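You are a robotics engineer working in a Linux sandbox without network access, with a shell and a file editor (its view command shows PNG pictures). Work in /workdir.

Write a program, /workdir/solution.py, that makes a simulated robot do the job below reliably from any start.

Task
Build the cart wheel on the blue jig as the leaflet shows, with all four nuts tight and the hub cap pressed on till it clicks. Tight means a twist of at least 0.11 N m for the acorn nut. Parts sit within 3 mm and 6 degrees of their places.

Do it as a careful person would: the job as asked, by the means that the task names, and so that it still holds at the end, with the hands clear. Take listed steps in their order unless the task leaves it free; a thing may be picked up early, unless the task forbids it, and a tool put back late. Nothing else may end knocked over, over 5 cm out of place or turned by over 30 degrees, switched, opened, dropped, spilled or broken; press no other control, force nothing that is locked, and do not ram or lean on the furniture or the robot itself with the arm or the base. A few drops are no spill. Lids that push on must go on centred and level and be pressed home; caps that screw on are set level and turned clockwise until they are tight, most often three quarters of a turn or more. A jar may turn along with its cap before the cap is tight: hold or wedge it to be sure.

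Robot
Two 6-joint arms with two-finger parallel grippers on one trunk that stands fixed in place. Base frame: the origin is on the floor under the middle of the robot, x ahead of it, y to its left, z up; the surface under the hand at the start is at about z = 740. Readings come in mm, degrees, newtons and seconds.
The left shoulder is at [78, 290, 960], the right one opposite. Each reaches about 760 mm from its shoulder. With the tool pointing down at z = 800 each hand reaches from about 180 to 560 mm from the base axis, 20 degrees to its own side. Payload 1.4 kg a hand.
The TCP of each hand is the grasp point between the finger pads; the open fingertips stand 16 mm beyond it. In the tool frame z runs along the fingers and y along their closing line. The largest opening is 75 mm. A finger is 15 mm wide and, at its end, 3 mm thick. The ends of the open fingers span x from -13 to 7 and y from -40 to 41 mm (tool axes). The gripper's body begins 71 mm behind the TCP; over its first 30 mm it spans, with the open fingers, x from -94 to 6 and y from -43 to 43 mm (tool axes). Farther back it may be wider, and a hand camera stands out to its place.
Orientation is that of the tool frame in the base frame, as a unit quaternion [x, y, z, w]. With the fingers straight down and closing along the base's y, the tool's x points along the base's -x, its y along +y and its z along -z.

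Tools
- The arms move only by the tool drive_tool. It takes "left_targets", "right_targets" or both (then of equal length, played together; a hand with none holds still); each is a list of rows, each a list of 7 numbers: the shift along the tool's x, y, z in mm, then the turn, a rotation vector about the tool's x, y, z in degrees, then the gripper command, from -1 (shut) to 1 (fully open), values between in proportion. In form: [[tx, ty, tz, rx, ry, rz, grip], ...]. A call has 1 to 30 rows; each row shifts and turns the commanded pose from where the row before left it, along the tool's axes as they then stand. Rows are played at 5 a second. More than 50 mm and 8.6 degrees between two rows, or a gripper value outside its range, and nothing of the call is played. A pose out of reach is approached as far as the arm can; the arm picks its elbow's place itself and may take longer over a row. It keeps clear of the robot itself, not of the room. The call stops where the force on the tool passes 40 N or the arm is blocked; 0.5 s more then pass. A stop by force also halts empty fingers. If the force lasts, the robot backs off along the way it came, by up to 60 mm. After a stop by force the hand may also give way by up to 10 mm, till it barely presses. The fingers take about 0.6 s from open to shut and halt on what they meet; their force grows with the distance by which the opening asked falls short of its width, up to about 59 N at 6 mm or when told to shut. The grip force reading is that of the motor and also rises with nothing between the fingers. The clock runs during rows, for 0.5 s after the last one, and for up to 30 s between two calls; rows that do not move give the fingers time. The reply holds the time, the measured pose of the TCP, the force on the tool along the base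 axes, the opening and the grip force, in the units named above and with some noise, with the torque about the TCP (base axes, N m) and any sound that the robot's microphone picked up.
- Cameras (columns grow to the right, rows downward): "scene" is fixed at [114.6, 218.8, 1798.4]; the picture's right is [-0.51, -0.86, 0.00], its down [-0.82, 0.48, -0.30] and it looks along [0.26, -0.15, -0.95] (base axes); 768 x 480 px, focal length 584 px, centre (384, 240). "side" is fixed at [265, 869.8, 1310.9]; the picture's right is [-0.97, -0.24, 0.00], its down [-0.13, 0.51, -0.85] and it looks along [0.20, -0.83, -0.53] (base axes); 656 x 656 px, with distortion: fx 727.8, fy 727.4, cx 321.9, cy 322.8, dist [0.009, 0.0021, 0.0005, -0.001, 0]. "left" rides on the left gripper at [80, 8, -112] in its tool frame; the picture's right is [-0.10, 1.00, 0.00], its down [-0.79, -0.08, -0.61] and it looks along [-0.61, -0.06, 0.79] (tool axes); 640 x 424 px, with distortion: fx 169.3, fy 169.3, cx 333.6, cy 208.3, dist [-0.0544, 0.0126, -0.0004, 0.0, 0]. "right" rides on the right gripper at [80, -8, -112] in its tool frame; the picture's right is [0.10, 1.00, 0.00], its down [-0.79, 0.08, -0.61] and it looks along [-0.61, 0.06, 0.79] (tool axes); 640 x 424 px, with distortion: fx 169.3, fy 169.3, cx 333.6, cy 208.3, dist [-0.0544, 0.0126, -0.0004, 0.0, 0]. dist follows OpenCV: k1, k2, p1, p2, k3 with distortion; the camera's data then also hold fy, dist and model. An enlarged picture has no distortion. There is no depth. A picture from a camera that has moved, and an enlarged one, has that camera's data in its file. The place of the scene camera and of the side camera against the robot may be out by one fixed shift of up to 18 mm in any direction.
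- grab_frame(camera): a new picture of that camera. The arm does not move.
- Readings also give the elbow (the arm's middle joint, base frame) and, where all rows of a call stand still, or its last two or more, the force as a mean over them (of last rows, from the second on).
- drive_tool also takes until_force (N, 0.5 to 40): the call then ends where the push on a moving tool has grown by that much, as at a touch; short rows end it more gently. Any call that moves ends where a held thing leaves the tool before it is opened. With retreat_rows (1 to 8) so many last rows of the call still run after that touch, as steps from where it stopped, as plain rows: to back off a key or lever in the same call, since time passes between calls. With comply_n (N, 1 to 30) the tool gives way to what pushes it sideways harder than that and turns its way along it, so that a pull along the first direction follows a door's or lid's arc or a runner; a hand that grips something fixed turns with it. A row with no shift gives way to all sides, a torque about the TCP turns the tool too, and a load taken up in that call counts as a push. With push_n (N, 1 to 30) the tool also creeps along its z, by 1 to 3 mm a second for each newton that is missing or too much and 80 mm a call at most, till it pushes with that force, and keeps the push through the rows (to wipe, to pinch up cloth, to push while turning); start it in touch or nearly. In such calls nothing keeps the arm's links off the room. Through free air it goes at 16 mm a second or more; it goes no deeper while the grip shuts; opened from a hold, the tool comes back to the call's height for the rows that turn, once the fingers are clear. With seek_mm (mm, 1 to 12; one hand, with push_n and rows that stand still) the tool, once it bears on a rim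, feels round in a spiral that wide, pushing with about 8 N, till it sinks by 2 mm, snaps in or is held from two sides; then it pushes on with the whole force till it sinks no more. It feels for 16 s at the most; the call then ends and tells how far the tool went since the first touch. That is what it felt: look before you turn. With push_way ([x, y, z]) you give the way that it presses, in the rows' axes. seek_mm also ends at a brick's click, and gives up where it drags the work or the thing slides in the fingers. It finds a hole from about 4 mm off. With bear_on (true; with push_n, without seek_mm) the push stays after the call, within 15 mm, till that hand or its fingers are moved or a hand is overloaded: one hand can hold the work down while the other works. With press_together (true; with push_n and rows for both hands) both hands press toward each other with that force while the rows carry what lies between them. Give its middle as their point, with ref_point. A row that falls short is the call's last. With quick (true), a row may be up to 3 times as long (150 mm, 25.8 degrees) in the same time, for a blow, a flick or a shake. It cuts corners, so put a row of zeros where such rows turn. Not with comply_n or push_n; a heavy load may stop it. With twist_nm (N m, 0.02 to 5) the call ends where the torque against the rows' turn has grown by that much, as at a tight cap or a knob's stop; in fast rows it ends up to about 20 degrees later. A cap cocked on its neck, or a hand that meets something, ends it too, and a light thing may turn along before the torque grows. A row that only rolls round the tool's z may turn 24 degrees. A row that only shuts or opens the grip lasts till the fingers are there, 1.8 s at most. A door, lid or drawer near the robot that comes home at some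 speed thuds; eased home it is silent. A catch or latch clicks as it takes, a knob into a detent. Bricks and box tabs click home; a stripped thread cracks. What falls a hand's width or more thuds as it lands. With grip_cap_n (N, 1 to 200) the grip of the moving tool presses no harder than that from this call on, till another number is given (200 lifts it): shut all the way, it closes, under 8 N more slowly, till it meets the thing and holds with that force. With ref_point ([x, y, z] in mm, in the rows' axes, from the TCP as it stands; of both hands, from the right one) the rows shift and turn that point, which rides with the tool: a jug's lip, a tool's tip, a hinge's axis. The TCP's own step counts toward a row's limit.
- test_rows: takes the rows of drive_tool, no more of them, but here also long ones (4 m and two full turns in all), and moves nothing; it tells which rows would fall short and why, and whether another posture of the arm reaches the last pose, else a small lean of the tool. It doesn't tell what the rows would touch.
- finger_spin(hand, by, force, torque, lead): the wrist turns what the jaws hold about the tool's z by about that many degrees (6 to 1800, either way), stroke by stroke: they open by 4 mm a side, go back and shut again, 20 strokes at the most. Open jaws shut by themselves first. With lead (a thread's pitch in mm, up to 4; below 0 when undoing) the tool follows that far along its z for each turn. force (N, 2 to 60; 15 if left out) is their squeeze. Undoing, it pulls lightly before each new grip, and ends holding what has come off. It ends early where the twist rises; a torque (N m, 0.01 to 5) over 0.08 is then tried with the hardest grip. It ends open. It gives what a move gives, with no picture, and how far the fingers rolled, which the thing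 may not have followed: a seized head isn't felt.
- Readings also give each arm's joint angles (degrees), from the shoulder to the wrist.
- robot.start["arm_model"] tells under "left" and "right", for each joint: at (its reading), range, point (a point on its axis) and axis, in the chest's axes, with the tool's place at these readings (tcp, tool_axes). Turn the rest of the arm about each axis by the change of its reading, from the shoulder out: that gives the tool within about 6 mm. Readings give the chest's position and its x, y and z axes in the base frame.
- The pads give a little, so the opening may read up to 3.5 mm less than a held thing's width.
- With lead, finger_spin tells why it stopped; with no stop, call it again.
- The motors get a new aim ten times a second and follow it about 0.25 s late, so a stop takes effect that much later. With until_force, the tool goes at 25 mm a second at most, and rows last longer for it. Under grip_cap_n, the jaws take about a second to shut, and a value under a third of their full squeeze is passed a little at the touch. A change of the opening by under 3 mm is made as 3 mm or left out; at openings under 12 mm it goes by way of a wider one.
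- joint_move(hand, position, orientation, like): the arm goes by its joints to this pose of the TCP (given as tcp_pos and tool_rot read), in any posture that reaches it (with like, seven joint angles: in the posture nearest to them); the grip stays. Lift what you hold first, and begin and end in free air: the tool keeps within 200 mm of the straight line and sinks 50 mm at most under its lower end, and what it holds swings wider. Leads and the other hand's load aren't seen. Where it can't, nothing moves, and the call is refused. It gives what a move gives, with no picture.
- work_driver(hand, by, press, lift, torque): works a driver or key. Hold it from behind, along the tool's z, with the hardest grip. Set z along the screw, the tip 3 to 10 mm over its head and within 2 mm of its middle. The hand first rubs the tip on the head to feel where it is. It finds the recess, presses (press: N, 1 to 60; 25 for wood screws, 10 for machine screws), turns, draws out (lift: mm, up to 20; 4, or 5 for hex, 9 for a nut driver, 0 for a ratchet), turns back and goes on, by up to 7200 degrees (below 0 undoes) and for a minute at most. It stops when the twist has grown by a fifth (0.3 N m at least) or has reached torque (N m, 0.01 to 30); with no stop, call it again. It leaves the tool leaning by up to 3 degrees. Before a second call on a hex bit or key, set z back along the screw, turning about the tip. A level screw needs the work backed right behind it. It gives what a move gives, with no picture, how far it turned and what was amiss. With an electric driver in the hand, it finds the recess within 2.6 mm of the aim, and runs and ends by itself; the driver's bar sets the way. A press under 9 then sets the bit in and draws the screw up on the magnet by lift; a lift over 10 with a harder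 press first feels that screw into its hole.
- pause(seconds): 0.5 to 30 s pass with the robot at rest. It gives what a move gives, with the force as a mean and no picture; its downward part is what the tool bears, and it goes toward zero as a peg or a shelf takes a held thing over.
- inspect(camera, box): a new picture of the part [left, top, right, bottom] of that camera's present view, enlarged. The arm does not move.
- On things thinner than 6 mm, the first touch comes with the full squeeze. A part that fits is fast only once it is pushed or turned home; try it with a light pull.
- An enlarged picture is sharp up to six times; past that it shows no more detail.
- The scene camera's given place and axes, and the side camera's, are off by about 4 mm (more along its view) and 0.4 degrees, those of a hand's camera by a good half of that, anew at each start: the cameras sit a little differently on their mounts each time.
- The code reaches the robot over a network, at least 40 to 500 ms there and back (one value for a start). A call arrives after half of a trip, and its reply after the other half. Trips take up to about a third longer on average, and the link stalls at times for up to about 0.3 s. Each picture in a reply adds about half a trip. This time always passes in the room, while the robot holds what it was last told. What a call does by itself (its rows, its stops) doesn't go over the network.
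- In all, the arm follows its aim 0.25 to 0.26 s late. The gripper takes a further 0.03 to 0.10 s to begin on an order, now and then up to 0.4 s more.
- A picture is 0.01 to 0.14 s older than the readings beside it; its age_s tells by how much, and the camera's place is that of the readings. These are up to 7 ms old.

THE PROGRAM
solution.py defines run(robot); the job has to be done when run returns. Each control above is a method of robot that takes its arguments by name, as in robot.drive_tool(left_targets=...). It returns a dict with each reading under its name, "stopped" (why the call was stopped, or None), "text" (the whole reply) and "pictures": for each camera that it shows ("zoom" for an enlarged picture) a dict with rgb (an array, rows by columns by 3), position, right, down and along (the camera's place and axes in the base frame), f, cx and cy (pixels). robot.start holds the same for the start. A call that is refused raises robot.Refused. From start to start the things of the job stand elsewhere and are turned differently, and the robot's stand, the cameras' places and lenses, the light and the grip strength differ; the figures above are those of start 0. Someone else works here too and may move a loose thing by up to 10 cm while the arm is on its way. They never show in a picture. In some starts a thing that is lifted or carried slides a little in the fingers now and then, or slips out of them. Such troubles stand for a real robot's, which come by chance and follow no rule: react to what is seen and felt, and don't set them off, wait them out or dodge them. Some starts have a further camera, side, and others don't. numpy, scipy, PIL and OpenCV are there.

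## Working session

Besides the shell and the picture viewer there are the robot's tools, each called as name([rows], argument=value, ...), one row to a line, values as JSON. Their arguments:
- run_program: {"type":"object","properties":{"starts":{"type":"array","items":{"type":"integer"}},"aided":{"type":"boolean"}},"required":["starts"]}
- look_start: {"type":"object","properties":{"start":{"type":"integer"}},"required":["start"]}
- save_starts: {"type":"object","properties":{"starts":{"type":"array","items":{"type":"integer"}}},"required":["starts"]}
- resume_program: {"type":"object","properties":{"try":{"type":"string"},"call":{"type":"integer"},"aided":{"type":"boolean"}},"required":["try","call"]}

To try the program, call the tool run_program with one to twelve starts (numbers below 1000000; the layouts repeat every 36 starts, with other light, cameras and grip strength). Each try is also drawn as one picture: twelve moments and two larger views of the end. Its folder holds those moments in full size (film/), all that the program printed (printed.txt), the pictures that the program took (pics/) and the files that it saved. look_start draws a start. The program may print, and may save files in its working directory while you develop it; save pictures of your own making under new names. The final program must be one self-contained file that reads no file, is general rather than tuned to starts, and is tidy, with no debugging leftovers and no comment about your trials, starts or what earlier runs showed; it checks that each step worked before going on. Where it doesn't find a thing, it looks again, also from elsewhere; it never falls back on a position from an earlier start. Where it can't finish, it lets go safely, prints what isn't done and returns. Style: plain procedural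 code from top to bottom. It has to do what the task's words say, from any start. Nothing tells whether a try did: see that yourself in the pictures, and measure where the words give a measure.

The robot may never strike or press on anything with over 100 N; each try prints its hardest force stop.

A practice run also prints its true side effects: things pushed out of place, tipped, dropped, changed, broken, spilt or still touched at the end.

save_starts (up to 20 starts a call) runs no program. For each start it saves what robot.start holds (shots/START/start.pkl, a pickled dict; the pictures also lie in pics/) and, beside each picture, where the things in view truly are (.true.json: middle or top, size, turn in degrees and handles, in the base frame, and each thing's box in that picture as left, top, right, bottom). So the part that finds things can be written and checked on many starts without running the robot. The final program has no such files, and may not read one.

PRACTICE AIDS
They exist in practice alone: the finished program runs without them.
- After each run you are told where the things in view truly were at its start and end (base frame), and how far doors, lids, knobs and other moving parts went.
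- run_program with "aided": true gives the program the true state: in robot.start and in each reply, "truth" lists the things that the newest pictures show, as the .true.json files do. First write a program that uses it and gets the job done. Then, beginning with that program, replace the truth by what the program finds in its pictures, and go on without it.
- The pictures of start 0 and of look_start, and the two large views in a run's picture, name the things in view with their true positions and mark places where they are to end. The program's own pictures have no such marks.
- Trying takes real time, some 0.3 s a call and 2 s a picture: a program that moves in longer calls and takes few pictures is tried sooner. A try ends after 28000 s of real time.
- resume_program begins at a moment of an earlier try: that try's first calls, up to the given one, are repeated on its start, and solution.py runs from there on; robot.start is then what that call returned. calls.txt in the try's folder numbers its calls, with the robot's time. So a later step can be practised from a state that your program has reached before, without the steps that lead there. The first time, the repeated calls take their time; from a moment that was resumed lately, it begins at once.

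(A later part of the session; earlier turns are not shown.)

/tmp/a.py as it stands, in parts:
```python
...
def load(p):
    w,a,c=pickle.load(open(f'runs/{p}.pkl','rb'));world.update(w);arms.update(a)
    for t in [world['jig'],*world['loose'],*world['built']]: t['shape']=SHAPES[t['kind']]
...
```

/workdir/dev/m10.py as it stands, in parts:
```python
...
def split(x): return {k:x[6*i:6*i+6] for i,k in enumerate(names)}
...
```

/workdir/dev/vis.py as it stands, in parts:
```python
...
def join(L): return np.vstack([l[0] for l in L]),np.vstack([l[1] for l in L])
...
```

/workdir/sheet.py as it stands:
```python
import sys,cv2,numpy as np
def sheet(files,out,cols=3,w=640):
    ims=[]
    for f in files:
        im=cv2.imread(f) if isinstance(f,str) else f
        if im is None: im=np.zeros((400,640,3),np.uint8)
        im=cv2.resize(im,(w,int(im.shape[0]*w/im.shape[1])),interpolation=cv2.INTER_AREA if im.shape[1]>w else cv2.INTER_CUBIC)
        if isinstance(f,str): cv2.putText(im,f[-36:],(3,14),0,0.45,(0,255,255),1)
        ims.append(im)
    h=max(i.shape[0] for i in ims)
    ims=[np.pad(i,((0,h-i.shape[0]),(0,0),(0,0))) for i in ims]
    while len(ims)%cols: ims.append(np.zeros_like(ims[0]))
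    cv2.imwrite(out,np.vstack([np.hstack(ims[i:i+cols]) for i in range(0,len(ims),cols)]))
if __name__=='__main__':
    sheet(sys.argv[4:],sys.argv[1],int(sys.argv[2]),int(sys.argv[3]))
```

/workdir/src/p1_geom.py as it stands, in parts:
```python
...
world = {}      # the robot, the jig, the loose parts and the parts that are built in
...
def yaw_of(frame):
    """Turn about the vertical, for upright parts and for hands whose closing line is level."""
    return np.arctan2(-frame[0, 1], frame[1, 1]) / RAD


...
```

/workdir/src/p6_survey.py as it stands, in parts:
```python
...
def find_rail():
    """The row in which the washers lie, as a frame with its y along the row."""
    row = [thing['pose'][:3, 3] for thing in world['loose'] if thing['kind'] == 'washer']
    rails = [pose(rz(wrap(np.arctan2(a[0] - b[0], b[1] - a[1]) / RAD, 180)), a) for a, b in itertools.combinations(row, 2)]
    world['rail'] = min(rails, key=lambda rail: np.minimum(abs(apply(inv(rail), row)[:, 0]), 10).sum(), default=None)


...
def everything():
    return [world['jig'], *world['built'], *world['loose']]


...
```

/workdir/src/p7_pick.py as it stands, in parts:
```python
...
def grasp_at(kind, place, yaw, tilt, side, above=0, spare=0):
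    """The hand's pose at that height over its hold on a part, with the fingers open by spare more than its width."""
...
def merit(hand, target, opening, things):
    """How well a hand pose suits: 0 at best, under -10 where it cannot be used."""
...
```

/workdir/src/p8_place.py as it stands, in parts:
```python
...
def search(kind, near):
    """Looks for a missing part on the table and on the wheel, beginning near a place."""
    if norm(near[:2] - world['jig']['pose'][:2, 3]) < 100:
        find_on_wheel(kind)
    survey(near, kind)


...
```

```bash
cd /workdir; cat > /tmp/w.py <<'EOF'
import sys,re,glob
for run in sys.argv[1:]:
  for d in sorted(glob.glob(f'runs/{run}*'), key=lambda s:int(s.split('start')[1])):
    L=[re.sub(r' +',' ',l.rstrip()).replace('np.float64','').replace('np.int64','').replace('[ ','[').replace(' ]',']') for l in open(d+'/log.txt')]
    print('==',d)
    kind=None; landed=[]; out=None
    for i,l in enumerate(L):
        m=re.search(r'\] grasp (\w+[ \w]*) \((.*)',l)
        if m: kind=m.group(1); g=m.group(2)
        if kind!='washer': continue
        if 'landed' in l: landed.append(l.split('landed')[1].strip()); call=l.split(']')[0]
        if '] closed' in l:
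            nxt=[x for x in L[i+1:i+4] if 'in hand' in x or 'SLIP' in x]
            gg=re.findall(r"[-\d.]+|left|right",g)
            print(call,gg[1],gg[2][:5],gg[3],'|',' '.join(landed),'| w',l.split('closed')[1].split('[')[0],l.split('closed')[1].split('[')[1][:18], '|', (nxt[0].split(']',1)[1][:60] if nxt else 'MISS'))
            landed=[]
EOF
python /tmp/w.py 044 | cut -c1-220
```

```text
== runs/044_start0
[555|646s left -3.63 30 | [0.94 -0.19 0.04] | w  18.00  0.37 0.06 0.16 -0. |  in hand 18.00 0.94 66 [-0.06 -0.03 -0.11 0.04 -0.19 -0.] [2
[598|691s left -3.63 42 | [0.94 0.16 0.17] | w  16.60  0.32 0.21 0.27 -0. |  SLIP [615.14 208.35 777.67]
[615|714s left -3.63 42 | [-1.07 -0.12 0.03] | w  18.00  -1.67 0.01 -0.05 0 |  in hand 18.00 0.85 62 [-0.17 0.03 -0.16 0.02 0.15 -0.] [-0.
[648|748s left -3.63 42 | [0.8 -0.65 0.05] | w  0.00  -0.49 -0.72 -0.06  | MISS
[716|852s left 0 42 | [0.01 0.26 -0.73] | w  0.00  0.95 0.21 1.53 0.2 | MISS
[783|956s left 0 42 | [1.16 0.49 -0.61] | w  0.00  1.69 0.44 1.75 0.3 | MISS
== runs/044_start2
[106|174s left 6.175 42 | [0.96 -0.38 -0.4] | w  16.80  0.67 -0.54 -0.12 - |  in hand 16.80 0.86 56 [0.21 -0.02 0.36 -0.02 0.66 -0.] [-0.
[128|218s left 6.175 42 | [1.08 0.72 -0.6] | w  16.80  0.74 0.77 -0.57 0. |  in hand 16.80 0.90 58 [0.23 0.07 0.39 -0.02 0.27 -0.] [6.9 
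[569|882s left 15 30 | [-1.2 -0.38 -0.28] | w  16.80  -1.39 -1.31 -0.16  |  in hand 16.80 0.94 66 [1.05 0.27 0.76 -0.11 0.69 -0.01] [-0
[605|942s left 5 42 | [-1.27 0.12 -0.18] | w  16.60  -1.78 -1.29 0.08 - |  in hand 16.60 0.90 58 [0.83 0.03 1.03 0.03 0.68 -0.] [0.9 -
[645|999s left 18.17 42 | [-0.57 0.28 0.19] | w  16.80  -0.87 -0.22 0.51 - |  SLIP [617.63 187.35 776.87]
[664|1029s left 18.17 30 | [-0.2 0.07 0.38] | w  17.90  -0.4 -0.79 0.84 -0 |  in hand 17.90 0.94 68 [-0.33 -0.1 -0.02 -0.07 0.22 -0.] [-0
== runs/044_start4
[579|719s left 19.22 24 | [-1.36 0.29 -0.69] | w  18.10  -1.43 -0.05 -0.63  |  in hand 18.10 0.96 68 [0.52 0.19 -0.27 0.09 -0.08 -0.] [-0.
[629|779s left 11.22 24 | [-2.42 -0.08 -0.02] [-0.36 0.51 0.03] | w  16.80  -0.39 0. 0.35 -0.2 |  in hand 16.80 0.90 62 [2.14 0.47 0.5 -0.14 0.74 0.] [2.2 -0
[668|823s left 19.22 24 | [0.43 -0.45 0.38] | w  16.70  0.29 -0.39 0.18 0. |  SLIP [601.42 173.6 765.64]
[731|916s left 11.22 30 | [0.52 -0.28 -0.31] | w  16.90  0.27 -0.73 0.04 0. |  in hand 16.90 0.79 61 [0.59 0.1 1.27 -0.05 -0.12 0.] [-0.6 
== runs/044_start9
[112|177s left 18.16 36 | [0.4 0.67 0.07] | w  16.80  0.21 0.49 0.14 1.2 |  in hand 16.80 0.93 59 [0.9 0.4 1.17 -0.18 0.31 -0.01] [0. 0
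[134|220s left 10.16 36 | [0.34 0.23 0.17] | w  16.80  -0.06 -0.35 0.47 0 |  in hand 16.80 0.95 58 [1.26 0.36 0.62 -0.22 1.13 -0.01] [0.
[556|855s left 15 30 | [0.69 0.02 -0.06] | w  16.80  0.11 -0.41 0.09 -0 |  in hand 16.80 0.86 63 [1.48 0.41 0.41 -0.07 0.22 0.] [-0.2 
[591|912s left 15 42 | [0.73 0.38 -0.08] | w  16.80  -0.01 0.06 -0.2 -0 |  in hand 16.80 0.93 57 [0.02 -0.09 0.79 0.03 0.15 0.] [-0.9 
[633|974s left 18.16 18 | [-0.51 0.29 -2.11] [0.11 -0.01 -0.29] | w  18.20  0.23 0.11 0.66 -0. |  in hand 18.20 0.99 68 [0.24 -0.02 0.53 0.14 -0.19 -0.] [-0.
[671|1026s left 18.16 30 | [-1.75 0.88 0.46] | w  16.80  -2.27 -0.77 0.71 - |  in hand 16.80 0.93 63 [1.41 0.55 0.54 -0.14 0.41 -0.] [0.2 
== runs/044_start10
[137|232s left 16.44 48 | [0.5 0.6 -3.55] [-0.17 1.65 -0.83] [-0.21 1.33 -0.52] | w  18.00  -0.95 1.34 -0.56 0 |  in hand 18.00 0.94 53 [-0.46 -0.14 -0.09 -0.02 0.46 -0.] [0
== runs/044_start11
[229|310s left -5.11 36 | [0.56 -0.48 0.23] | w  16.50  0.15 -0.38 0.07 -0 |  in hand 16.50 0.93 61 [0.75 -0.15 0.58 0.11 0.7 0.] [-1. 0.
[648|932s left 20 30 | [0.68 0.36 0.06] | w  16.70  0.3 -0.54 0.14 0.2 |  in hand 16.70 0.92 61 [2.89 1.05 0.49 -0.61 1.66 -0.01] [0.
[683|988s left -5.11 30 | [-0.76 0.07 -1.79] [-0.21 -0.12 0.53] | w  18.10  -1.04 0.23 0.83 -0 |  in hand 18.10 0.90 70 [0.16 -0.03 -0.31 0.01 -0.14 -0.] [-1
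[713|1029s left -5.11 42 | [0.24 0.26 0.08] | w  18.10  -0.11 0.27 0.31 -0 |  in hand 18.10 0.92 60 [-0.36 -0.02 -0.13 0.05 0.35 0.] [0.4
[773|1135s left -5.11 42 | [1.34 0.16 0.02] | w  0.00  0.24 0.58 0.07 -0. | MISS
== runs/044_start13
[110|170s left -3.22 42 | [-0.29 0.43 -0.27] | w  16.90  -0.75 0.39 -0.29 0 |  in hand 16.90 0.82 56 [1.25 -0.02 0. -0.02 -0.31 0.] [-0.6 
[133|213s left 8.776 42 | [0.88 -0.2 -0.35] | w  18.00  0.63 -0.56 -0.32 - |  in hand 18.00 0.79 59 [-0.35 -0.1 -0.04 0. 0.04 0.] [-1.2 0
[565|840s left 20 30 | [-0.21 0.17 0.04] | w  0.00  -1.51 -2.21 -0.07  | MISS
[580|864s left 15 30 | [-0.35 -0.13 -0.08] | w  16.90  -0.24 -1.92 0.18 - |  in hand 16.90 0.95 64 [0.59 0.21 0.53 -0.07 0.4 0.] [-0.3 -
[616|920s left 5 42 | [0.08 -0.12 -0.24] | w  16.90  -0.06 -0.99 0.07 - |  in hand 16.90 0.88 59 [0.25 0.13 0.66 -0.06 -0.47 -0.] [-0.
[649|966s left 8.776 42 | [-0.02 -0.35 0.03] | w  18.00  -0.21 -0.6 -0.05 0 |  in hand 18.00 0.92 60 [0. 0.07 -0.08 0.05 -0.74 0.] [0. 0.2
[689|1025s left 4.776 36 | [-1.47 0. 0.33] | w  16.60  -1.91 -0.86 0.38 - |  in hand 16.60 0.91 57 [2.8 0.39 0.78 -0.12 0.69 -0.] [-0.5 
== runs/044_start14
[518|665s left -13.8 42 | [-0.57 0.12 0.25] | w  17.90  -0.99 0.17 0.36 0. |  in hand 17.90 0.89 62 [-0.12 0.01 -0.43 0.02 0.34 -0.] [0.6
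[552|710s left -13.8 42 | [0.55 0.19 0.24] | w  0.00  -0.77 -0.23 0.69 0 | MISS
[611|807s left -13.8 42 | [-0.06 -0.3 0.37] | w  0.00  -0.8 -0.67 0.69 0. | MISS
[675|901s left -13.8 42 | [-0.63 0.37 0.56] | w  16.80  -0.59 0.57 0.67 -0 |  in hand 16.80 0.79 57 [2.03 -0.4 0.08 -0.18 -0.26 -0.] [-0.
== runs/044_start16
[116|146s left -16.3 48 | [-0.66 -0.46 -0.48] | w  16.70  -1.54 0.14 -0.75 0 |  in hand 16.70 0.91 64 [-4.55 1.26 0.27 0.24 0.62 -0.] [0. -
[146|192s left -8.34 48 | [-0.06 0.4 -0.14] | w  18.20  -0.47 0.6 -0.24 -0 |  in hand 18.20 0.93 55 [0.2 -0.04 -0.14 -0.01 -0.39 -0.] [-0
[633|770s left 5 24 | [0.58 0.74 0.13] | w  16.70  0.04 -0.74 0.61 -0 |  in hand 16.70 0.98 66 [0.68 0.17 0.25 -0.1 0.22 -0.] [-0.7 
[665|812s left 10 42 | [0.43 0.51 -0.27] | w  16.70  0.05 -0.62 -0.26 - |  in hand 16.70 0.93 57 [1.43 0.38 0.49 -0.07 -0.1 0.] [-0.2 
[713|862s left -8.34 48 | [-1.09 -0.38 -5.13] [1.44 -0.25 -0.49] | w  0.00  1.11 -0.31 -1.49 0 | MISS
[778|955s left -8.34 42 | [-0.64 -0.07 -0.97] [-1.2 -0.06 0.11] | w  17.90  -1.44 0.09 0.09 0. |  in hand 17.90 0.88 64 [0.36 -0.06 -0.32 0.05 -0.02 0.] [-0.
[852|1070s left -15 18 | [-0.04 -1.04 0.41] | w  16.70  -0.88 -0.33 0.41 - |  in hand 16.70 0.97 65 [2.92 -0.73 0.05 0. 0.06 0.] [-1.2 -0
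== runs/044_start17
[583|681s left -4.24 24 | [-0.01 0.4 0.57] | w  18.00  -0.2 0.08 0.86 0.4 |  in hand 18.00 0.88 66 [0.26 -0.01 -0.42 -0.02 -0.06 0.] [0.
[613|719s left -4.24 18 | [-0.23 0.42 0.53] | w  18.00  -0.77 0.49 0.38 -0 |  in hand 18.00 0.96 70 [-0.29 0.05 -0. 0.05 -0. 0.] [0.2 -0.
[641|752s left -4.24 18 | [0.26 0.09 0.23] | w  18.00  -0.16 0.13 0.21 -0 |  in hand 18.00 0.93 71 [-1.29 0.07 0.77 0.09 0.29 0.] [-1. 0
[668|790s right 30 18 | [-0.23 -0.64 -0.7] | w  16.70  0.33 -0.76 -0.31 0 |  SLIP [466.47 42.71 814.81]
[686|816s right 25 18 | [0.57 0.02 0.33] | w  16.90  0.24 0.45 0.65 0.0 |  in hand 16.90 0.93 66 [0.47 0.21 -0.47 0.01 -0.02 -0.] [-0.
[721|851s left -4.24 18 | [0.22 0.13 0.51] | w  18.00  0.39 -0.78 0.59 0. |  in hand 18.00 0.99 67 [0.26 0.02 -0.19 -0.02 -0.22 0.] [0.3
== runs/044_start18
[540|681s left 12.54 42 | [-1.3 -0.26 -0.1] | w  18.00  -1.38 -0.65 -0.04  |  in hand 18.00 0.87 63 [-0.02 -0.02 -0.08 0.09 -0.08 -0.] [0
[581|732s left 12.54 42 | [0.97 -0.71 -0.01] | w  0.00  0.27 -1.47 0.17 -0 | MISS
[600|758s left 12.54 42 | [0.35 0.62 0.12] | w  0.00  0.12 -0.23 0.57 0. | MISS
[622|787s left 0.542 42 | [-2.01 1.48 0.21] | w  16.70  -2.2 1.23 0.41 0.0 |  in hand 16.70 0.90 59 [0.99 0.03 0.13 -0.02 0.02 -0.] [0.1 
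== runs/044_start19
[117|144s left 25.42 36 | [0.52 -0.53 0.16] | w  16.90  0.42 -1.05 0.08 -0 |  in hand 16.60 0.93 58 [1.63 0.89 0.16 -0.23 0.47 0.] [1.6 -
[140|181s left 17.42 42 | [-1.19 0.63 0.05] | w  16.90  -4.2 0.94 0.17 -0. |  in hand 16.90 0.91 65 [-0.77 -0.25 -0.99 0.08 -0.05 -0.] [-
[590|694s left 10 18 | [-0.87 -0.42 -0.14] | w  16.90  -0.75 -1.55 0.09 - |  in hand 16.90 0.99 70 [0.6 0.17 -0.36 0.06 -0.56 0.] [-0.7 
[638|749s left 15 18 | [-1.95 -0.79 -0.17] | w  16.90  -1.65 -1.63 -0.05  |  in hand 16.90 0.88 80 [-1.05 -0.25 -0.22 -0.06 -0.32 0.] [0
[674|793s left 25.42 42 | [-0.46 -0.48 0.07] | w  17.90  -0.4 -0.99 0.16 0. |  in hand 17.90 0.89 63 [0.65 0.37 -0.4 0.1 -0.23 0.] [-1.2 0
[718|846s left 25.42 30 | [-0.97 0.35 0.23] | w  18.20  -2.53 0.17 0.45 -0 |  in hand 18.20 0.90 73 [0.06 0.08 -0.4 0.03 0.09 0.] [-0.9 0
```

```bash
cd /workdir; python /tmp/w.py 042 | cut -c1-170; grep -n "washer" /tmp/src_042/p7_pick.py
```

```text
== runs/042_start2
[529|810s left 18.19 30 | [0.09 -0.51 0.22] | w  17.70  0.11 -0.83 0.56 -0 |  in hand 17.70 0.90 73 [0.07 -0.01 -0.25 0.07 -0.08 -0.] [-0
[574|875s left -15 36 | [-0.17 0.7 -1.5] [0.74 0.01 0.91] | w  16.30  0.11 -0.07 0.6 -0. |  in hand 16.30 0.85 60 [1.1 -0.31 0.68 0.17 0.24 0.] [-1.6 -
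[659|1018s left -60 48 | [1.23 -1.48 -1.77] [-0.78 0.08 0.1] | w  16.10  -0.54 0.85 0.65 -1 |  in hand 16.10 0.60 66 [-2.89 4.83 0.9 -0.02 -0.1 -0.] [-1. 
== runs/042_start4
[586|779s left 18.29 24 | [0.26 -0.11 -0.14] | w  17.40  0.25 -0.18 -0.01 0 |  in hand 17.20 0.93 70 [0.45 0.27 -0.47 0.09 -0.21 -0.] [0.6
[643|869s left 18.54 24 | [-1.2 1.61 -0.65] | w  0.00  -2.51 1.2 -1.29 0. | MISS
[670|902s left 0 24 | [-0.97 2.27 -2.7] [-1.96 -0.52 -2.78] [-0.66 0.41 -2.12] [-0.57 0.37 -2.2] | w  0.00  -1.48 1.4 0.23 0.3 | MISS
[695|933s left -10 24 | [-0.39 0.17 -0.84] [0.03 -0.03 -0.79] | w  16.10  0.01 -0.04 -0.79 - |  in hand 16.10 0.94 68 [0.43 -0.09 -0.21 0.07 0.08 0.] [0.2 
[791|1070s left 18.54 30 | [-1.63 -0.24 0.09] [-0.47 0.42 0.36] | w  0.00  -3.52 0.11 -0.98 - | MISS
== runs/042_start5
[558|774s left 4.763 30 | [0.51 -0.44 0.02] | w  17.60  0.44 -0.44 0.04 0. |  in hand 17.60 0.93 71 [0.45 -0.03 -0.43 0.02 -0. 0.] [0.8 -
[613|843s left 4.763 30 | [2.48 -0.8 0.19] [0.52 0.31 0.1] | w  17.60  0.24 0.35 0.02 0.3 |  in hand 17.60 0.93 71 [0.57 -0.03 -0.54 0.04 -0.14 0.] [-0.
[648|888s left 0 42 | [0.64 1.22 -0.24] | w  16.30  0.5 1.21 -0. 0.35  |  in hand 16.30 0.79 86 [-6.12 0.17 -5.69 0.59 22.33 -0.11] [
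[706|958s left -20 36 | [0.1 0.51 -0.17] | w  16.30  -0.47 0.65 1.34 0. |  in hand 16.30 0.86 66 [-0.22 -0. -0.4 0.02 -0.08 0.] [0.4 -
== runs/042_start9
[509|777s left 18.07 30 | [-0.2 -0.1 0.44] | w  17.80  -0.35 -0.37 0.43 0 |  in hand 17.80 0.92 73 [0.44 0.16 -0.37 0.1 -0.22 0.] [0.2 -
[541|824s left 16.87 30 | [0.65 -0.08 0.63] | w  17.80  0.17 0.2 0.62 -0.2 |  in hand 17.80 0.90 69 [0.1 0.04 -0.35 0.07 0.02 -0.] [-0.6 
[576|871s left 8.876 30 | [0.21 -0.19 0.42] | w  16.50  -0.13 -0.08 0.15 - |  in hand 16.50 0.93 71 [0.13 -0.02 -0.03 0.13 -0.09 -0.] [-0
== runs/042_start10
[596|965s left 14.63 30 | [1.85 -0.62 -0.51] [-0.85 0.15 -0.06] | w  0.00  -1.57 -0.56 0.2 0. | MISS
[617|998s left 0 30 | [0.29 0.23 0.11] | w  16.40  0.14 -0.22 0.05 0. |  in hand 16.40 0.84 69 [-0.17 -0.06 -0.39 -0.08 -0.43 0.] [0
[663|1067s left 14.63 42 | [2.31 2.68 -0.35] [0.02 -0.52 -0.14] | w  16.40  -1.35 -0.38 -0.78  |  in hand 16.40 0.80 66 [-0.58 -0.06 -1.08 -0.21 0.31 -0.] [1
[702|1123s left 0 42 | [-0.51 0.11 0.07] | w  16.40  -0.65 0.03 0.1 0.5 |  in hand 16.40 0.71 57 [0.65 0.1 0.44 -0.09 -0.28 0.] [-0.2 
[741|1184s left -5 42 | [-0.71 0.18 -2.14] [0.08 -0.07 0.59] | w  16.40  -0.64 0.18 0.35 0. |  in hand 16.40 0.90 62 [-0.3 -0.02 -0.57 0.1 0.36 -0.] [-0.1
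== runs/042_start11
[584|862s left -15.8 30 | [0.55 -0.44 -4.33] [-1.68 -0.41 -2.6] [-2.18 -0.45 -2.21] [-2.45 -0.47 -1.77] | w  0.00  -2.54 0.23 -1.47 0 | MISS
== runs/042_start12
[509|750s left 2.482 30 | [1.02 -0.23 0.22] | w  17.70  1.06 -0.17 0.53 -0 |  in hand 17.70 0.92 69 [0.65 0.06 -0.24 0.05 -0.18 -0.] [-0.
[541|796s left 2.482 42 | [1.37 -0.26 0.28] | w  0.00  1.2 -0.2 0.41 0.05 | MISS
[556|819s left 2.482 42 | [0.48 -0.41 0.15] | w  17.70  0.36 -0.43 0.08 0. |  in hand 17.70 0.86 67 [-0.28 0.02 0.03 0.07 -0.92 0.] [-0.1
[588|861s left 0 18 | [0.08 -0.32 -0.31] | w  0.00  -0.02 -0.35 -0.07  | MISS
[607|888s left 0 18 | [0.64 -0.25 0.48] | w  17.80  0.63 -0.37 0.47 -0 |  in hand 17.80 0.97 77 [0.24 -0.03 -0.19 0.02 -0.25 -0.] [-0
[639|935s left 2.482 30 | [0.87 -0.06 0.5] | w  16.30  0.86 -0.03 0.54 -0 |  in hand 16.30 0.86 69 [0.35 0.01 0.74 0.11 0.34 0.] [-0.8 0
== runs/042_start13
[514|749s left 8.437 30 | [1.13 0.56 -0.7] | w  15.80  0.09 0.64 -0.98 0. |  in hand 15.80 0.83 72 [-0.83 -0.05 -1.26 0.12 -0.8 0.] [0.3
[534|780s left 0 30 | [0.38 -0.08 0.19] | w  16.20  0.07 -1.3 0.14 0.0 |  in hand 16.20 0.88 64 [1.93 0.11 0. -0.09 -0.16 0.] [-0.4 -
[574|836s left -5 42 | [0.05 0.16 0.12] | w  16.60  -0.21 0.28 0.05 -0 |  in hand 16.60 0.92 63 [-0.1 0.12 -0.32 0.04 0.03 0.] [-0.1 
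== runs/042_start14
[539|692s left -11.2 30 | [-0.35 0.23 0.4] | w  17.50  -0.68 0.45 0.27 -0 |  in hand 17.50 0.91 73 [0.58 -0.19 -0.6 0.08 -0.11 -0.] [-1.
[581|743s left -11.2 30 | [-0.3 0. 0.21] | w  17.50  -1.78 0.07 0.14 0. |  in hand 17.50 0.87 73 [0.21 -0.11 -0.18 0.09 0.1 -0.] [-0.2
[617|786s left -11.2 42 | [-1.47 -0.12 0.26] | w  17.70  -1.68 0.16 0.37 0. |  in hand 17.70 0.89 66 [0.43 -0.08 -0.18 0.15 0.43 -0.] [-0.
[654|832s left 0 42 | [-0.22 0.37 -0.3] | w  16.30  -0.77 0.26 -0.37 - |  in hand 16.30 0.79 70 [-2.41 -0.21 0.4 0.04 0.29 0.] [-0.6 
== runs/042_start15
[511|622s left -0.57 36 | [-0.98 0.27 -0.28] | w  0.00  -1.62 0.36 0.22 0. | MISS
[529|646s left -40 36 | [0.4 0.03 -0.16] | w  16.50  -0.39 -0.14 -0.16  |  in hand 16.50 0.95 66 [-0.4 0.38 0.2 -0.12 -0.11 0.] [0. -0
[566|685s left -0.57 42 | [-0.78 -0.16 -0.03] | w  0.00  -4.38 0.25 0.33 -0 | MISS
[595|720s left -0.57 42 | [0.87 -0.15 -0.12] | w  17.80  0.56 -0.16 -0.09 0 |  in hand 17.80 0.90 62 [0.14 0.01 -0.19 0.03 0.18 -0.] [-0.5
[634|760s left 0 42 | [-0.3 -0.01 0.07] | w  16.50  -0.56 -0. 0.01 -0. |  in hand 16.40 0.92 60 [-0.1 0.09 -0.16 -0.07 0.35 0.] [0.2 
[685|816s left 0 30 | [-0.37 0.1 -2.5] [-0.57 0.1 -2.39] [-0.59 0.11 -2.45] [-0.76 0.14 -2.44] | w  0.00  -1.9 0.3 -2.33 0.5 | MISS
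[717|852s left 0 30 | [-0.33 0.74 -1.17] [-0.54 -0.61 -1.26] [-0.6 -0.53 -1.39] [0.57 0.48 -0.62] | w  16.10  -0.16 0.54 -0.33 - |  in hand 16.10 0.90 67 [0.79 -0. -0.17 
== runs/042_start16
== runs/042_start17
[503|610s left -3.01 24 | [1.23 -0.51 -0.22] | w  17.60  0.91 -0.74 -0.07 - |  in hand 17.60 0.93 72 [-0.88 0.02 0.48 -0. 0.01 0.] [1. 0.5
[537|648s left -3.20 24 | [-1.37 -0.05 0.44] | w  0.00  -1.72 -0.01 0.45 - | MISS
[552|667s left 0 24 | [0.8 0.21 0.55] | w  16.40  0.74 0.09 0.56 0.0 |  in hand 16.40 0.90 67 [0.01 0.02 0.03 0.02 0.29 -0.] [-0.5 
[597|715s left -3.20 18 | [-1.44 0.28 -0.95] [-1.11 0.15 0.18] | w  0.00  -1.36 0.05 0.29 -0 | MISS
[615|737s left 0 18 | [-0.32 0.21 0.31] | w  16.40  -0.5 0.08 0.34 0.1 |  in hand 16.40 0.89 76 [-2.52 -0.18 0.23 -0.01 0.06 -0.] [-0
[652|778s left -3.20 18 | [0.97 0.17 -0.03] | w  17.60  0.82 -0.21 0.3 0.7 |  in hand 17.60 0.97 74 [-0.18 0. 0.15 0.05 -0.1 0.] [0.8 -0.
15:    'washer': Grip(19, 0, 1.1, 200),
30:    corner = [1 if kind == 'washer' else -3, side * (aside + above * np.tan(slant * RAD)), height + above + spare / 2 * np.sin(slant * RAD)]
69:    """The yaws at which a part can be gripped: a nut by its flats, a washer along the narrow rail that it lies on."""
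73:    if kind == 'washer' and thing['pose'][2, 3] > TABLE + 8:
106:            score -= 0.05 * tilt + 0.25 * abs(yaw - middle) * (kind == 'washer' and len(yaws) < len(YAWS))
223:    arm, top, spare = arms[hand], max(tube[5] for tube in part['shape']['tubes']), 8 if kind == 'washer' else 16
234:    if kind == 'washer':
```

```bash
cd /workdir; cat /tmp/a.py; cat dev/off.py | head -40; cat dev/e18.py; cat /tmp/t.py; ls shots | head -30; python - <<'EOF'
import json,glob
f=sorted(glob.glob('/workdir/shots/0/*.true.json')+glob.glob('/workdir/shots/0/pics/*.true.json'))
print(f)
d=json.load(open(f[0]))
for t in (d if isinstance(d,list) else d.get('things',d)):
    if any(k in str(t) for k in ('rail','washer')): print(t)
EOF
```

```text
exec(open('dev/off.py').read())
def load(p):
    w,a,c=pickle.load(open(f'runs/{p}.pkl','rb'));world.update(w);arms.update(a)
    for t in [world['jig'],*world['loose'],*world['built']]: t['shape']=SHAPES[t['kind']]
if __name__=='__main__':
  load('039_start12/state_4')
  t=[t for t in world['loose'] if t['kind']=='lower bearing'][0]
  print(t['pose'][:3,3])
  for yaw,tilt in((30,24),(30,12),(20,12),(20,36),(0,24)):
    g=grasp_at('lower bearing',t['pose'],yaw,tilt,0);print(yaw,tilt,joints_for('left',g),merit('left',g,42,[x for x in everything() if x is not t]))
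# offline helpers
import sys,glob,pickle,copy,time,os
os.chdir('/workdir');sys.path.insert(0,'/workdir')
for _f in sorted(glob.glob('src/p[0-9]*.py')): exec(compile(open(_f).read(),_f,'exec'))
for _f in glob.glob('v/[ab].png'): os.remove(_f)
np.set_printoptions(precision=2,suppress=True,linewidth=200)
from sheet import sheet
def dbg(*a): print(*[f'{x:.2f}' if isinstance(x,(float,np.floating)) else x for x in a])
def keep(*a,**k): pass
import functools
@functools.lru_cache(None)
def records(run,tag=None):
    run=run if run.startswith('runs') else 'runs/'+run;out=[]
    with open(run+'/views.pkl','rb') as f:
        while True:
            try: r=pickle.load(f)
            except (EOFError,pickle.UnpicklingError): break
            r['run']=run
            if tag in (None,r['tag']): out.append(r)
    return out
def revive(r,pre=False):
    for h in SIDE: arms.setdefault(h,{})['mount']=r['mounts'][h]
    nv=len(r['views']);V,T=(r['pre'][:nv],r['pre'][nv:]) if pre else (r['views'],r['things'])
    fs=sorted(glob.glob(r['run']+'/pics/*_zoom.png'),key=lambda f:int(f.split('/')[-1].split('_')[0]))
    if len(fs)>max(v['n'] for x in records(r['run']) for v in x['views']) and not os.path.exists(r['run']+'/state_cal.pkl'): fs=fs[1:]
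    V=[dict({'mount':r['mounts'][v['hand']],**copy.deepcopy(v)},rgb=cv2.imread(fs[v['n']-1])[...,::-1].copy(),slopes={}) for v in V]
    T=[dict(copy.deepcopy(t),shape=(BUILT_SHAPES if t['kind'] in BUILT_SHAPES and 'seat' in t and abs(t['pose'][2,3]-t['seat'][2,3])<.3 else SHAPES)[t['kind']] if t['kind'] in SHAPES else finger_shape(V[0]['width'])) for t in T]
    return V,T
def draw(v,things=(),views=None,screens=(),k=1,crop=None,gamma=1,text=''):
    im=(255*(v['rgb'][...,::-1]/255.)**gamma).astype('u1');im=cv2.resize(im,None,fx=k,fy=k,interpolation=cv2.INTER_CUBIC);views=views or [v];box=None
    for t in things:
        sc=[*things,*screens]+([fingers_of(u) for u in views] if t['kind']!='fingers' else [])
        p,s,n=visible_edges(v,t,views,sc)
        if not len(p): continue
        d,w=nearest_edges(v,s,n,2)
        for u,g in zip(s,(abs(d)<1.3)&(w>.5)): cv2.circle(im,tuple(int(x) for x in (u+.5)*k*8-4),8,(0,255,0) if g else (255,0,255),-1,cv2.LINE_AA,3)
        if t is crop: box=s
    if box is not None:
        lo,hi=box.min(0)*k,box.max(0)*k;m=(lo+hi)/2;r=int((hi-lo).max()*.7+10);im=cv2.getRectSubPix(im,(2*r,2*r),(float(m[0]),float(m[1])))
        im=cv2.resize(im,(400,400),interpolation=cv2.INTER_AREA if r>200 else cv2.INTER_CUBIC)
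def run(robot):
    import random
    wake(Spy(robot)); get_ready(); survey(); find_rail(); checkpoint('0')
    rnd=random.Random(int(world['jig']['pose'][0,3]*1000))
    GRIPS['washer']=GRIPS['washer']._replace(squeeze=15)
    def fetch():
        for _ in range(4):
            part=next_part('washer',STUDS[0])
            if take(part): return part
            forget(part);survey(part['pose'][:3,3],'washer')
    spots=[np.array([x,y,TABLE]) for x in range(400,500,10) for y in range(380,520,10)]
    spot=max(spots,key=lambda s:min(clearance(s[None]+[[0,0,200],[0,0,200]],[])*0+norm(s[:2]-t['pose'][:2,3])-KINDS[t['kind']].outer for t in world['loose']))
    dbg('spot',spot)
    def lay(part):
        part['home']=shift(*spot); put_back(part); part['pose']=shift(*spot); part.pop('grip'); world['loose'].append(part)
    part=fetch(); lay(part); hand='left'; arm=arms[hand]
    for n in range(45):
        tilt=rnd.choice((18,30,42)); AIM[0]=rnd.uniform(-3.5,4.5); sq=rnd.choice((7,15,15,200)) if -2<AIM[0]<2.5 else rnd.choice((7,15))
        way=(heading(hand,part['pose'][:3,3]),tilt,0)
        g=lambda above:grasp_at('washer',part['pose'],*way,above,8)
        move(hand,g(20),pace=10,opening=40)
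        if not find_again(hand,part,14,5):
            forget(part);survey(part['pose'][:3,3],'washer');part=min((t for t in world['loose'] if t['kind']=='washer'),key=lambda t:norm(t['pose'][:2,3]-spot[:2]))
            if part['pose'][2,3]>TABLE+5 or norm(part['pose'][:2,3]-spot[:2])>25:
                if not take(part): part=fetch()
                lay(part)
            else: travel(hand,g(30))
            continue
        move(hand,g(4),pace=10,opening=27); find_again(hand,part,3,3)
        land_astride(hand,part,way)
        rel=(apply(hand_pose(hand),CORNER)-part['pose'][:3,3])@rz(way[0]); before=hand_pose(hand); p0=part['pose']
        set_fingers(hand,0,5,grip_cap_n=sq)
        w=arm['width']; mv=-miss_of(hand,before,CORNER)[:3]@rz(way[0]); res=None
        if w>12:
            grip=inv(before)@p0; hold(hand,part,grip)
            try:
                move(hand,shift(z=8)@hand_pose(hand),pace=5)
                measure_held([look(hand,place_of(part)[:3,3],50)],part)
                res=(round(part['match'],2),(place_of(part)[:3,3]-apply(hand_pose(hand),CORNER))@rz(way[0]),untwist(inv(grip)@part['pose'])[3:5],arm['width'])
                move(hand,over(part,p0,0.5),pace=4,free=False)
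            except Slip: res='SLIP'
            arm['held']=None; part.update(holder=None,pose=p0); world['loose'].append(part)
        relax(hand,30)
        dbg('TRIAL',tilt,sq,'corner',rel,'moved',mv,'w',w,res)
    clear_away()
import re,glob,sys,numpy as np
rows=[]
for f in sorted(glob.glob(f'runs/{sys.argv[1]}*/log.txt')):
    s=f.split('start')[1].split('/')[0]
    for l in open(f):
        if 'TRIAL' in l:
            l=l.replace('np.float64','').replace('array','')
            v=[float(x) for x in re.findall(r'-?\d+\.?\d*',l.split('TRIAL')[1])]
            rows.append((v[0],v[1],v[2],s,v[3:],'SLIP' in l,l.split('|')[0]))
for t,q,x,s,v,sl,c in sorted(rows,key=lambda r:r[:3]):
    print(int(t),int(q),f'x {x:5.1f} y {v[0]:4.1f} z {v[1]:4.1f} mv {v[2]:4.1f} {v[4]:4.1f} w {v[5]:4.1f}','SLIP' if sl else ' '.join(f'{a:.1f}' for a in v[6:]),s,c)
0
1
10
11
12
13
14
15
16
17
18
19
2
3
4
5
6
7
8
9
[]Traceback (most recent call last):
  File "<stdin>", line 4, in <module>
IndexError: list index out of range
```

```bash
cd /workdir; python /tmp/t.py 043 | cut -c1-60 | awk '{k=$1" "$2; if ($13>10){s[k]+=$13;n[k]++}} END{for(k in s) print k, s[k]/n[k], n[k]}' | sort -n; ls shots/0 shots/0/*| head -20; find shots/0 start0 -name '*.true.json' | head
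```

```text
18 15 16.895 20
18 200 16.3 3
18 7 17.2 25
30 15 16.9526 19
30 200 16.42 5
30 7 17.2133 15
42 15 16.8955 22
42 200 16.3889 9
42 7 17.2375 8
shots/0/start.pkl

shots/0:
pics
start.pkl

shots/0/pics:
000_left.json
000_left.png
000_right.json
000_right.png
000_scene.json
000_scene.png
000_side.json
000_side.png
```

```bash
cd /workdir; cat > /tmp/f.py <<'EOF'
exec(open('/tmp/a.py').read().split("if __name__")[0])
def dbg(*a): pass
seen=set()
for p in sorted(glob.glob('runs/044*/state_s.pkl'))+sorted(glob.glob('runs/042*/state_0.pkl')):
    s=p.split('start')[1].split('/')[0]
    if s in seen: continue
    seen.add(s); load(p[5:-4]); find_rail()
    print('start',s,'rail yaw',round(yaw_of(world['rail'])))
    for t in sorted([t for t in world['loose'] if t['kind']=='washer'],key=lambda t:t['pose'][1,3]):
        around=[x for x in everything() if x is not t]; out=[]
        for phi in (-90,-60,-45,-30,0,30,45,60,90):
            b=max((merit('left',grasp_at('washer',t['pose'],yaw_of(world['rail'])+phi,tilt,0,0,14),33,around)-.05*tilt,tilt) for tilt in range(12,61,6))
            out.append(f'{b[0]:6.1f}/{b[1]}')
        print('  ',t['pose'][:2,3].round(),' '.join(out))
EOF
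python /tmp/f.py
```

```text
start 0 rail yaw -4
   [607. 169.]  -99.6/12   -3.3/36   -2.5/30   -2.1/30   -1.6/30   -2.4/30   -3.4/36  -21.4/42  -99.6/12
   [608. 210.]  -99.6/12   -3.4/36   -2.6/30   -2.2/24   -1.3/24   -2.3/30   -3.0/30   -6.2/36  -99.6/12
   [610. 251.]  -99.6/12   -3.5/36   -2.7/30   -2.1/24   -1.3/24   -2.1/24   -2.5/30   -3.8/36  -99.6/12
   [613. 293.]  -99.6/12   -4.1/42   -2.8/30   -2.4/30   -1.4/24   -1.9/24   -2.4/30   -3.2/36  -99.6/12
start 10 rail yaw 16
   [672. 142.]  -99.6/12   -5.2/42   -3.0/42   -2.2/42   -3.5/48  -99.6/12  -99.6/12  -99.6/12  -99.6/12
   [656. 189.]  -58.8/60   -4.6/36   -2.3/36   -1.9/36   -3.0/42  -37.5/54  -99.6/12  -99.6/12  -99.6/12
   [648. 222.]  -59.5/60   -3.0/36   -2.4/36   -2.0/36   -2.5/36   -4.5/48  -99.6/12  -99.6/12  -99.6/12
   [638. 262.]  -99.6/12   -2.9/36   -2.1/30   -1.7/30   -2.0/30   -3.7/42   -8.1/54  -99.6/12  -99.6/12
start 11 rail yaw -5
   [613.  81.]  -99.6/12   -3.5/42   -2.7/36   -2.2/36   -2.2/36   -8.5/48  -35.7/48  -99.6/12  -99.6/12
   [617. 124.]  -99.6/12   -3.6/42   -2.8/36   -2.3/36   -1.9/30   -3.4/36  -17.2/54  -99.6/12  -99.6/12
   [620. 166.]  -99.6/12   -3.7/42   -2.9/36   -2.1/30   -1.7/30   -2.8/36   -3.7/42  -36.4/54  -99.6/12
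   [624. 207.]  -99.6/12   -3.8/42   -3.0/36   -2.2/30   -1.6/30   -2.5/30   -3.3/36   -8.1/48  -99.6/12
start 13 rail yaw 9
   [637.  71.]  -53.1/60   -3.6/42   -2.5/42   -2.1/42   -7.9/42  -99.6/12  -99.6/12  -99.6/12  -99.6/12
   [631. 111.]  -45.2/60   -4.2/36   -2.3/36   -1.9/36   -3.0/42  -19.5/54  -99.6/12  -99.6/12  -99.6/12
   [627. 154.]  -18.4/54   -2.8/36   -2.4/36   -1.7/30   -2.5/36   -7.8/36  -71.6/60  -99.6/12  -99.6/12
   [619. 195.]  -15.3/54   -2.9/36   -2.1/30   -1.8/30   -2.0/30   -3.2/36  -11.3/36  -99.6/12  -99.6/12
start 14 rail yaw -14
   [612. 230.]  -99.6/12   -5.0/54   -3.2/36   -2.4/30   -1.3/24   -2.0/24   -2.5/30   -3.3/36  -99.6/12
   [622. 271.]  -99.6/12  -10.1/54   -3.6/36   -2.5/30   -1.7/30   -2.0/30   -2.4/30   -3.2/36  -99.6/12
   [632. 311.]  -99.6/12  -99.6/12   -4.3/48   -3.0/36   -1.8/30   -1.9/30   -2.3/30   -3.1/36  -99.6/12
   [634. 352.]  -99.6/12  -99.6/12   -6.1/54   -3.6/42   -1.9/30   -1.8/30   -2.2/30   -3.0/36  -99.6/12
start 16 rail yaw -8
   [670.  63.]  -99.6/12  -35.0/60   -4.2/54   -3.3/48   -9.1/54  -25.4/54  -99.6/12  -99.6/12  -99.6/12
   [677. 103.]  -99.6/12  -36.1/60   -4.2/54   -3.2/48   -2.7/48  -26.4/48  -99.6/12  -99.6/12  -99.6/12
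   [681. 145.]  -99.6/12  -43.8/60   -4.4/54   -3.3/48   -2.5/48   -9.3/48  -25.6/54  -99.6/12  -99.6/12
   [688. 185.]  -99.6/12  -99.6/12   -5.5/54   -3.4/48   -2.5/42   -3.8/54   -7.6/54  -99.6/12  -99.6/12
start 17 rail yaw -4
   [569. 179.]   -6.5/24   -2.3/24   -1.5/18   -1.3/18   -1.1/18   -1.7/18   -2.3/18   -3.0/24   -8.8/12
   [572. 221.]   -6.0/12   -2.0/18   -1.6/18   -1.4/18   -1.0/18   -1.6/18   -1.8/18   -2.6/24   -6.0/12
   [576. 262.]   -6.0/12   -2.3/18   -1.7/18   -1.4/18   -0.9/18   -1.5/18   -1.8/18   -2.1/18   -5.4/12
   [579. 304.]   -6.6/12   -2.5/24   -1.8/18   -1.5/18   -1.0/18   -1.4/18   -1.7/18   -1.9/18   -5.5/12
start 18 rail yaw 13
   [626. 147.]   -7.3/54   -2.7/36   -2.3/36   -1.8/30   -2.6/36  -14.9/42  -99.6/12  -99.6/12  -99.6/12
   [616. 189.]   -6.3/54   -2.4/30   -2.0/30   -1.6/30   -2.1/30   -3.7/42  -18.9/54  -99.6/12  -99.6/12
   [608. 230.]   -6.8/48   -2.5/30   -1.8/24   -1.4/24   -1.6/24   -2.9/30   -4.5/48  -99.6/12  -99.6/12
   [602. 270.]   -7.8/42   -2.4/24   -1.8/24   -1.5/24   -1.6/24   -2.6/30   -3.4/36   -9.4/42  -99.6/12
start 19 rail yaw 25
   [663. 173.]   -6.8/54   -3.9/42   -2.4/42   -2.3/42  -10.1/42  -99.6/12  -99.6/12  -99.6/12  -99.6/12
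   [645. 210.]   -4.7/54   -2.6/36   -2.1/36   -1.9/36   -2.9/36  -30.4/54  -99.6/12  -99.6/12  -99.6/12
   [628. 248.]   -4.3/48   -2.3/30   -1.9/30   -1.5/30   -2.3/30   -7.8/36  -99.6/12  -99.6/12  -99.6/12
   [609. 285.]   -4.0/42   -2.0/24   -1.6/24   -1.3/24   -1.8/24   -3.3/36   -7.6/48  -99.6/12  -99.6/12
start 2 rail yaw 18
   [648.  72.]   -8.5/54   -3.1/42   -2.3/42   -2.4/42  -20.7/42  -99.6/12  -99.6/12  -99.6/12  -99.6/12
   [629. 115.]   -4.6/54   -2.5/36   -2.1/36   -2.0/36   -4.1/36  -99.6/12  -99.6/12  -99.6/12  -99.6/12
   [622. 152.]   -4.4/48   -2.6/36   -1.8/30   -1.6/30   -2.7/36  -21.8/42  -99.6/12  -99.6/12  -99.6/12
   [609. 191.]   -3.9/42   -2.3/30   -1.9/24   -1.3/24   -2.2/30   -3.9/42  -99.6/12  -99.6/12  -99.6/12
start 4 rail yaw 19
   [617. 138.]   -4.2/48   -2.4/30   -1.7/30   -1.7/30   -2.8/36  -23.1/48  -99.6/12  -99.6/12  -99.6/12
   [603. 177.]   -3.7/36   -2.2/30   -1.5/24   -1.3/24   -2.3/30   -6.6/30  -99.6/12  -99.6/12  -99.6/12
   [590. 216.]   -3.0/30   -1.9/24   -1.6/24   -1.2/24   -1.8/24   -2.9/30   -5.5/36  -99.6/12  -99.6/12
   [578. 255.]   -2.5/24   -1.5/18   -1.3/18   -1.0/18   -1.4/18   -1.9/18   -2.6/24   -5.7/18  -99.6/12
start 9 rail yaw 18
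   [629.  90.]   -4.6/54   -2.8/36   -2.0/36   -2.0/36  -10.0/42  -99.6/12  -99.6/12  -99.6/12  -99.6/12
   [616. 130.]   -4.2/48   -2.6/36   -1.8/30   -1.6/30   -2.8/36  -37.0/54  -99.6/12  -99.6/12  -99.6/12
   [603. 170.]   -3.9/36   -2.3/30   -1.6/24   -1.3/24   -2.3/30   -5.1/36  -99.6/12  -99.6/12  -99.6/12
   [589. 208.]   -3.0/30   -1.9/24   -1.6/24   -1.3/24   -1.8/24   -2.8/30   -5.7/36  -99.6/12  -99.6/12
start 12 rail yaw 5
   [578. 209.]   -4.5/36   -2.2/24   -1.5/18   -1.3/18   -1.1/18   -2.1/24   -2.4/24   -4.4/36  -17.2/12
   [575. 251.]   -4.6/24   -1.9/18   -1.6/18   -1.3/18   -1.0/18   -1.6/18   -1.9/18   -2.6/24   -6.3/12
   [571. 292.]   -4.2/12   -1.9/18   -1.7/18   -1.4/18   -1.0/18   -1.5/18   -1.7/18   -2.0/18   -4.7/12
   [581. 330.]   -8.4/12   -4.7/18   -3.8/18   -3.6/18   -8.1/18   -4.8/18   -3.8/18   -4.5/24   -8.6/12
start 15 rail yaw -9
   [627. 144.]  -99.6/12   -9.1/36   -3.1/36   -2.5/36   -1.9/30   -2.8/36   -7.5/36  -34.3/54  -99.6/12
   [641. 182.]  -99.6/12   -8.8/48  -16.3/36  -11.2/30   -8.5/30  -13.8/36   -6.0/42  -48.1/48  -99.6/12
   [627. 227.]  -99.6/12   -4.9/54   -3.1/36   -2.3/30   -1.6/30   -2.2/30   -3.0/36   -4.3/48  -99.6/12
   [645. 270.]  -99.6/12  -43.8/54   -8.9/36   -5.0/36   -3.8/30   -6.8/30   -8.4/30  -15.3/36  -99.6/12
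start 5 rail yaw 10
   [646. 120.]  -99.6/12   -5.3/42   -5.2/36   -4.1/36   -5.1/42  -57.0/54  -99.6/12  -99.6/12  -99.6/12
   [645. 162.]  -99.6/12   -6.7/36   -4.7/36   -6.0/36   -4.6/36  -21.3/42  -99.6/12  -99.6/12  -99.6/12
   [626. 207.]  -32.2/54   -2.9/36   -2.1/30   -1.8/30   -2.0/30   -3.6/42  -10.4/48  -99.6/12  -99.6/12
   [623. 248.]  -99.6/12   -3.0/36   -2.2/30   -1.9/30   -1.9/30   -3.1/36   -4.4/48  -99.6/12  -99.6/12
```

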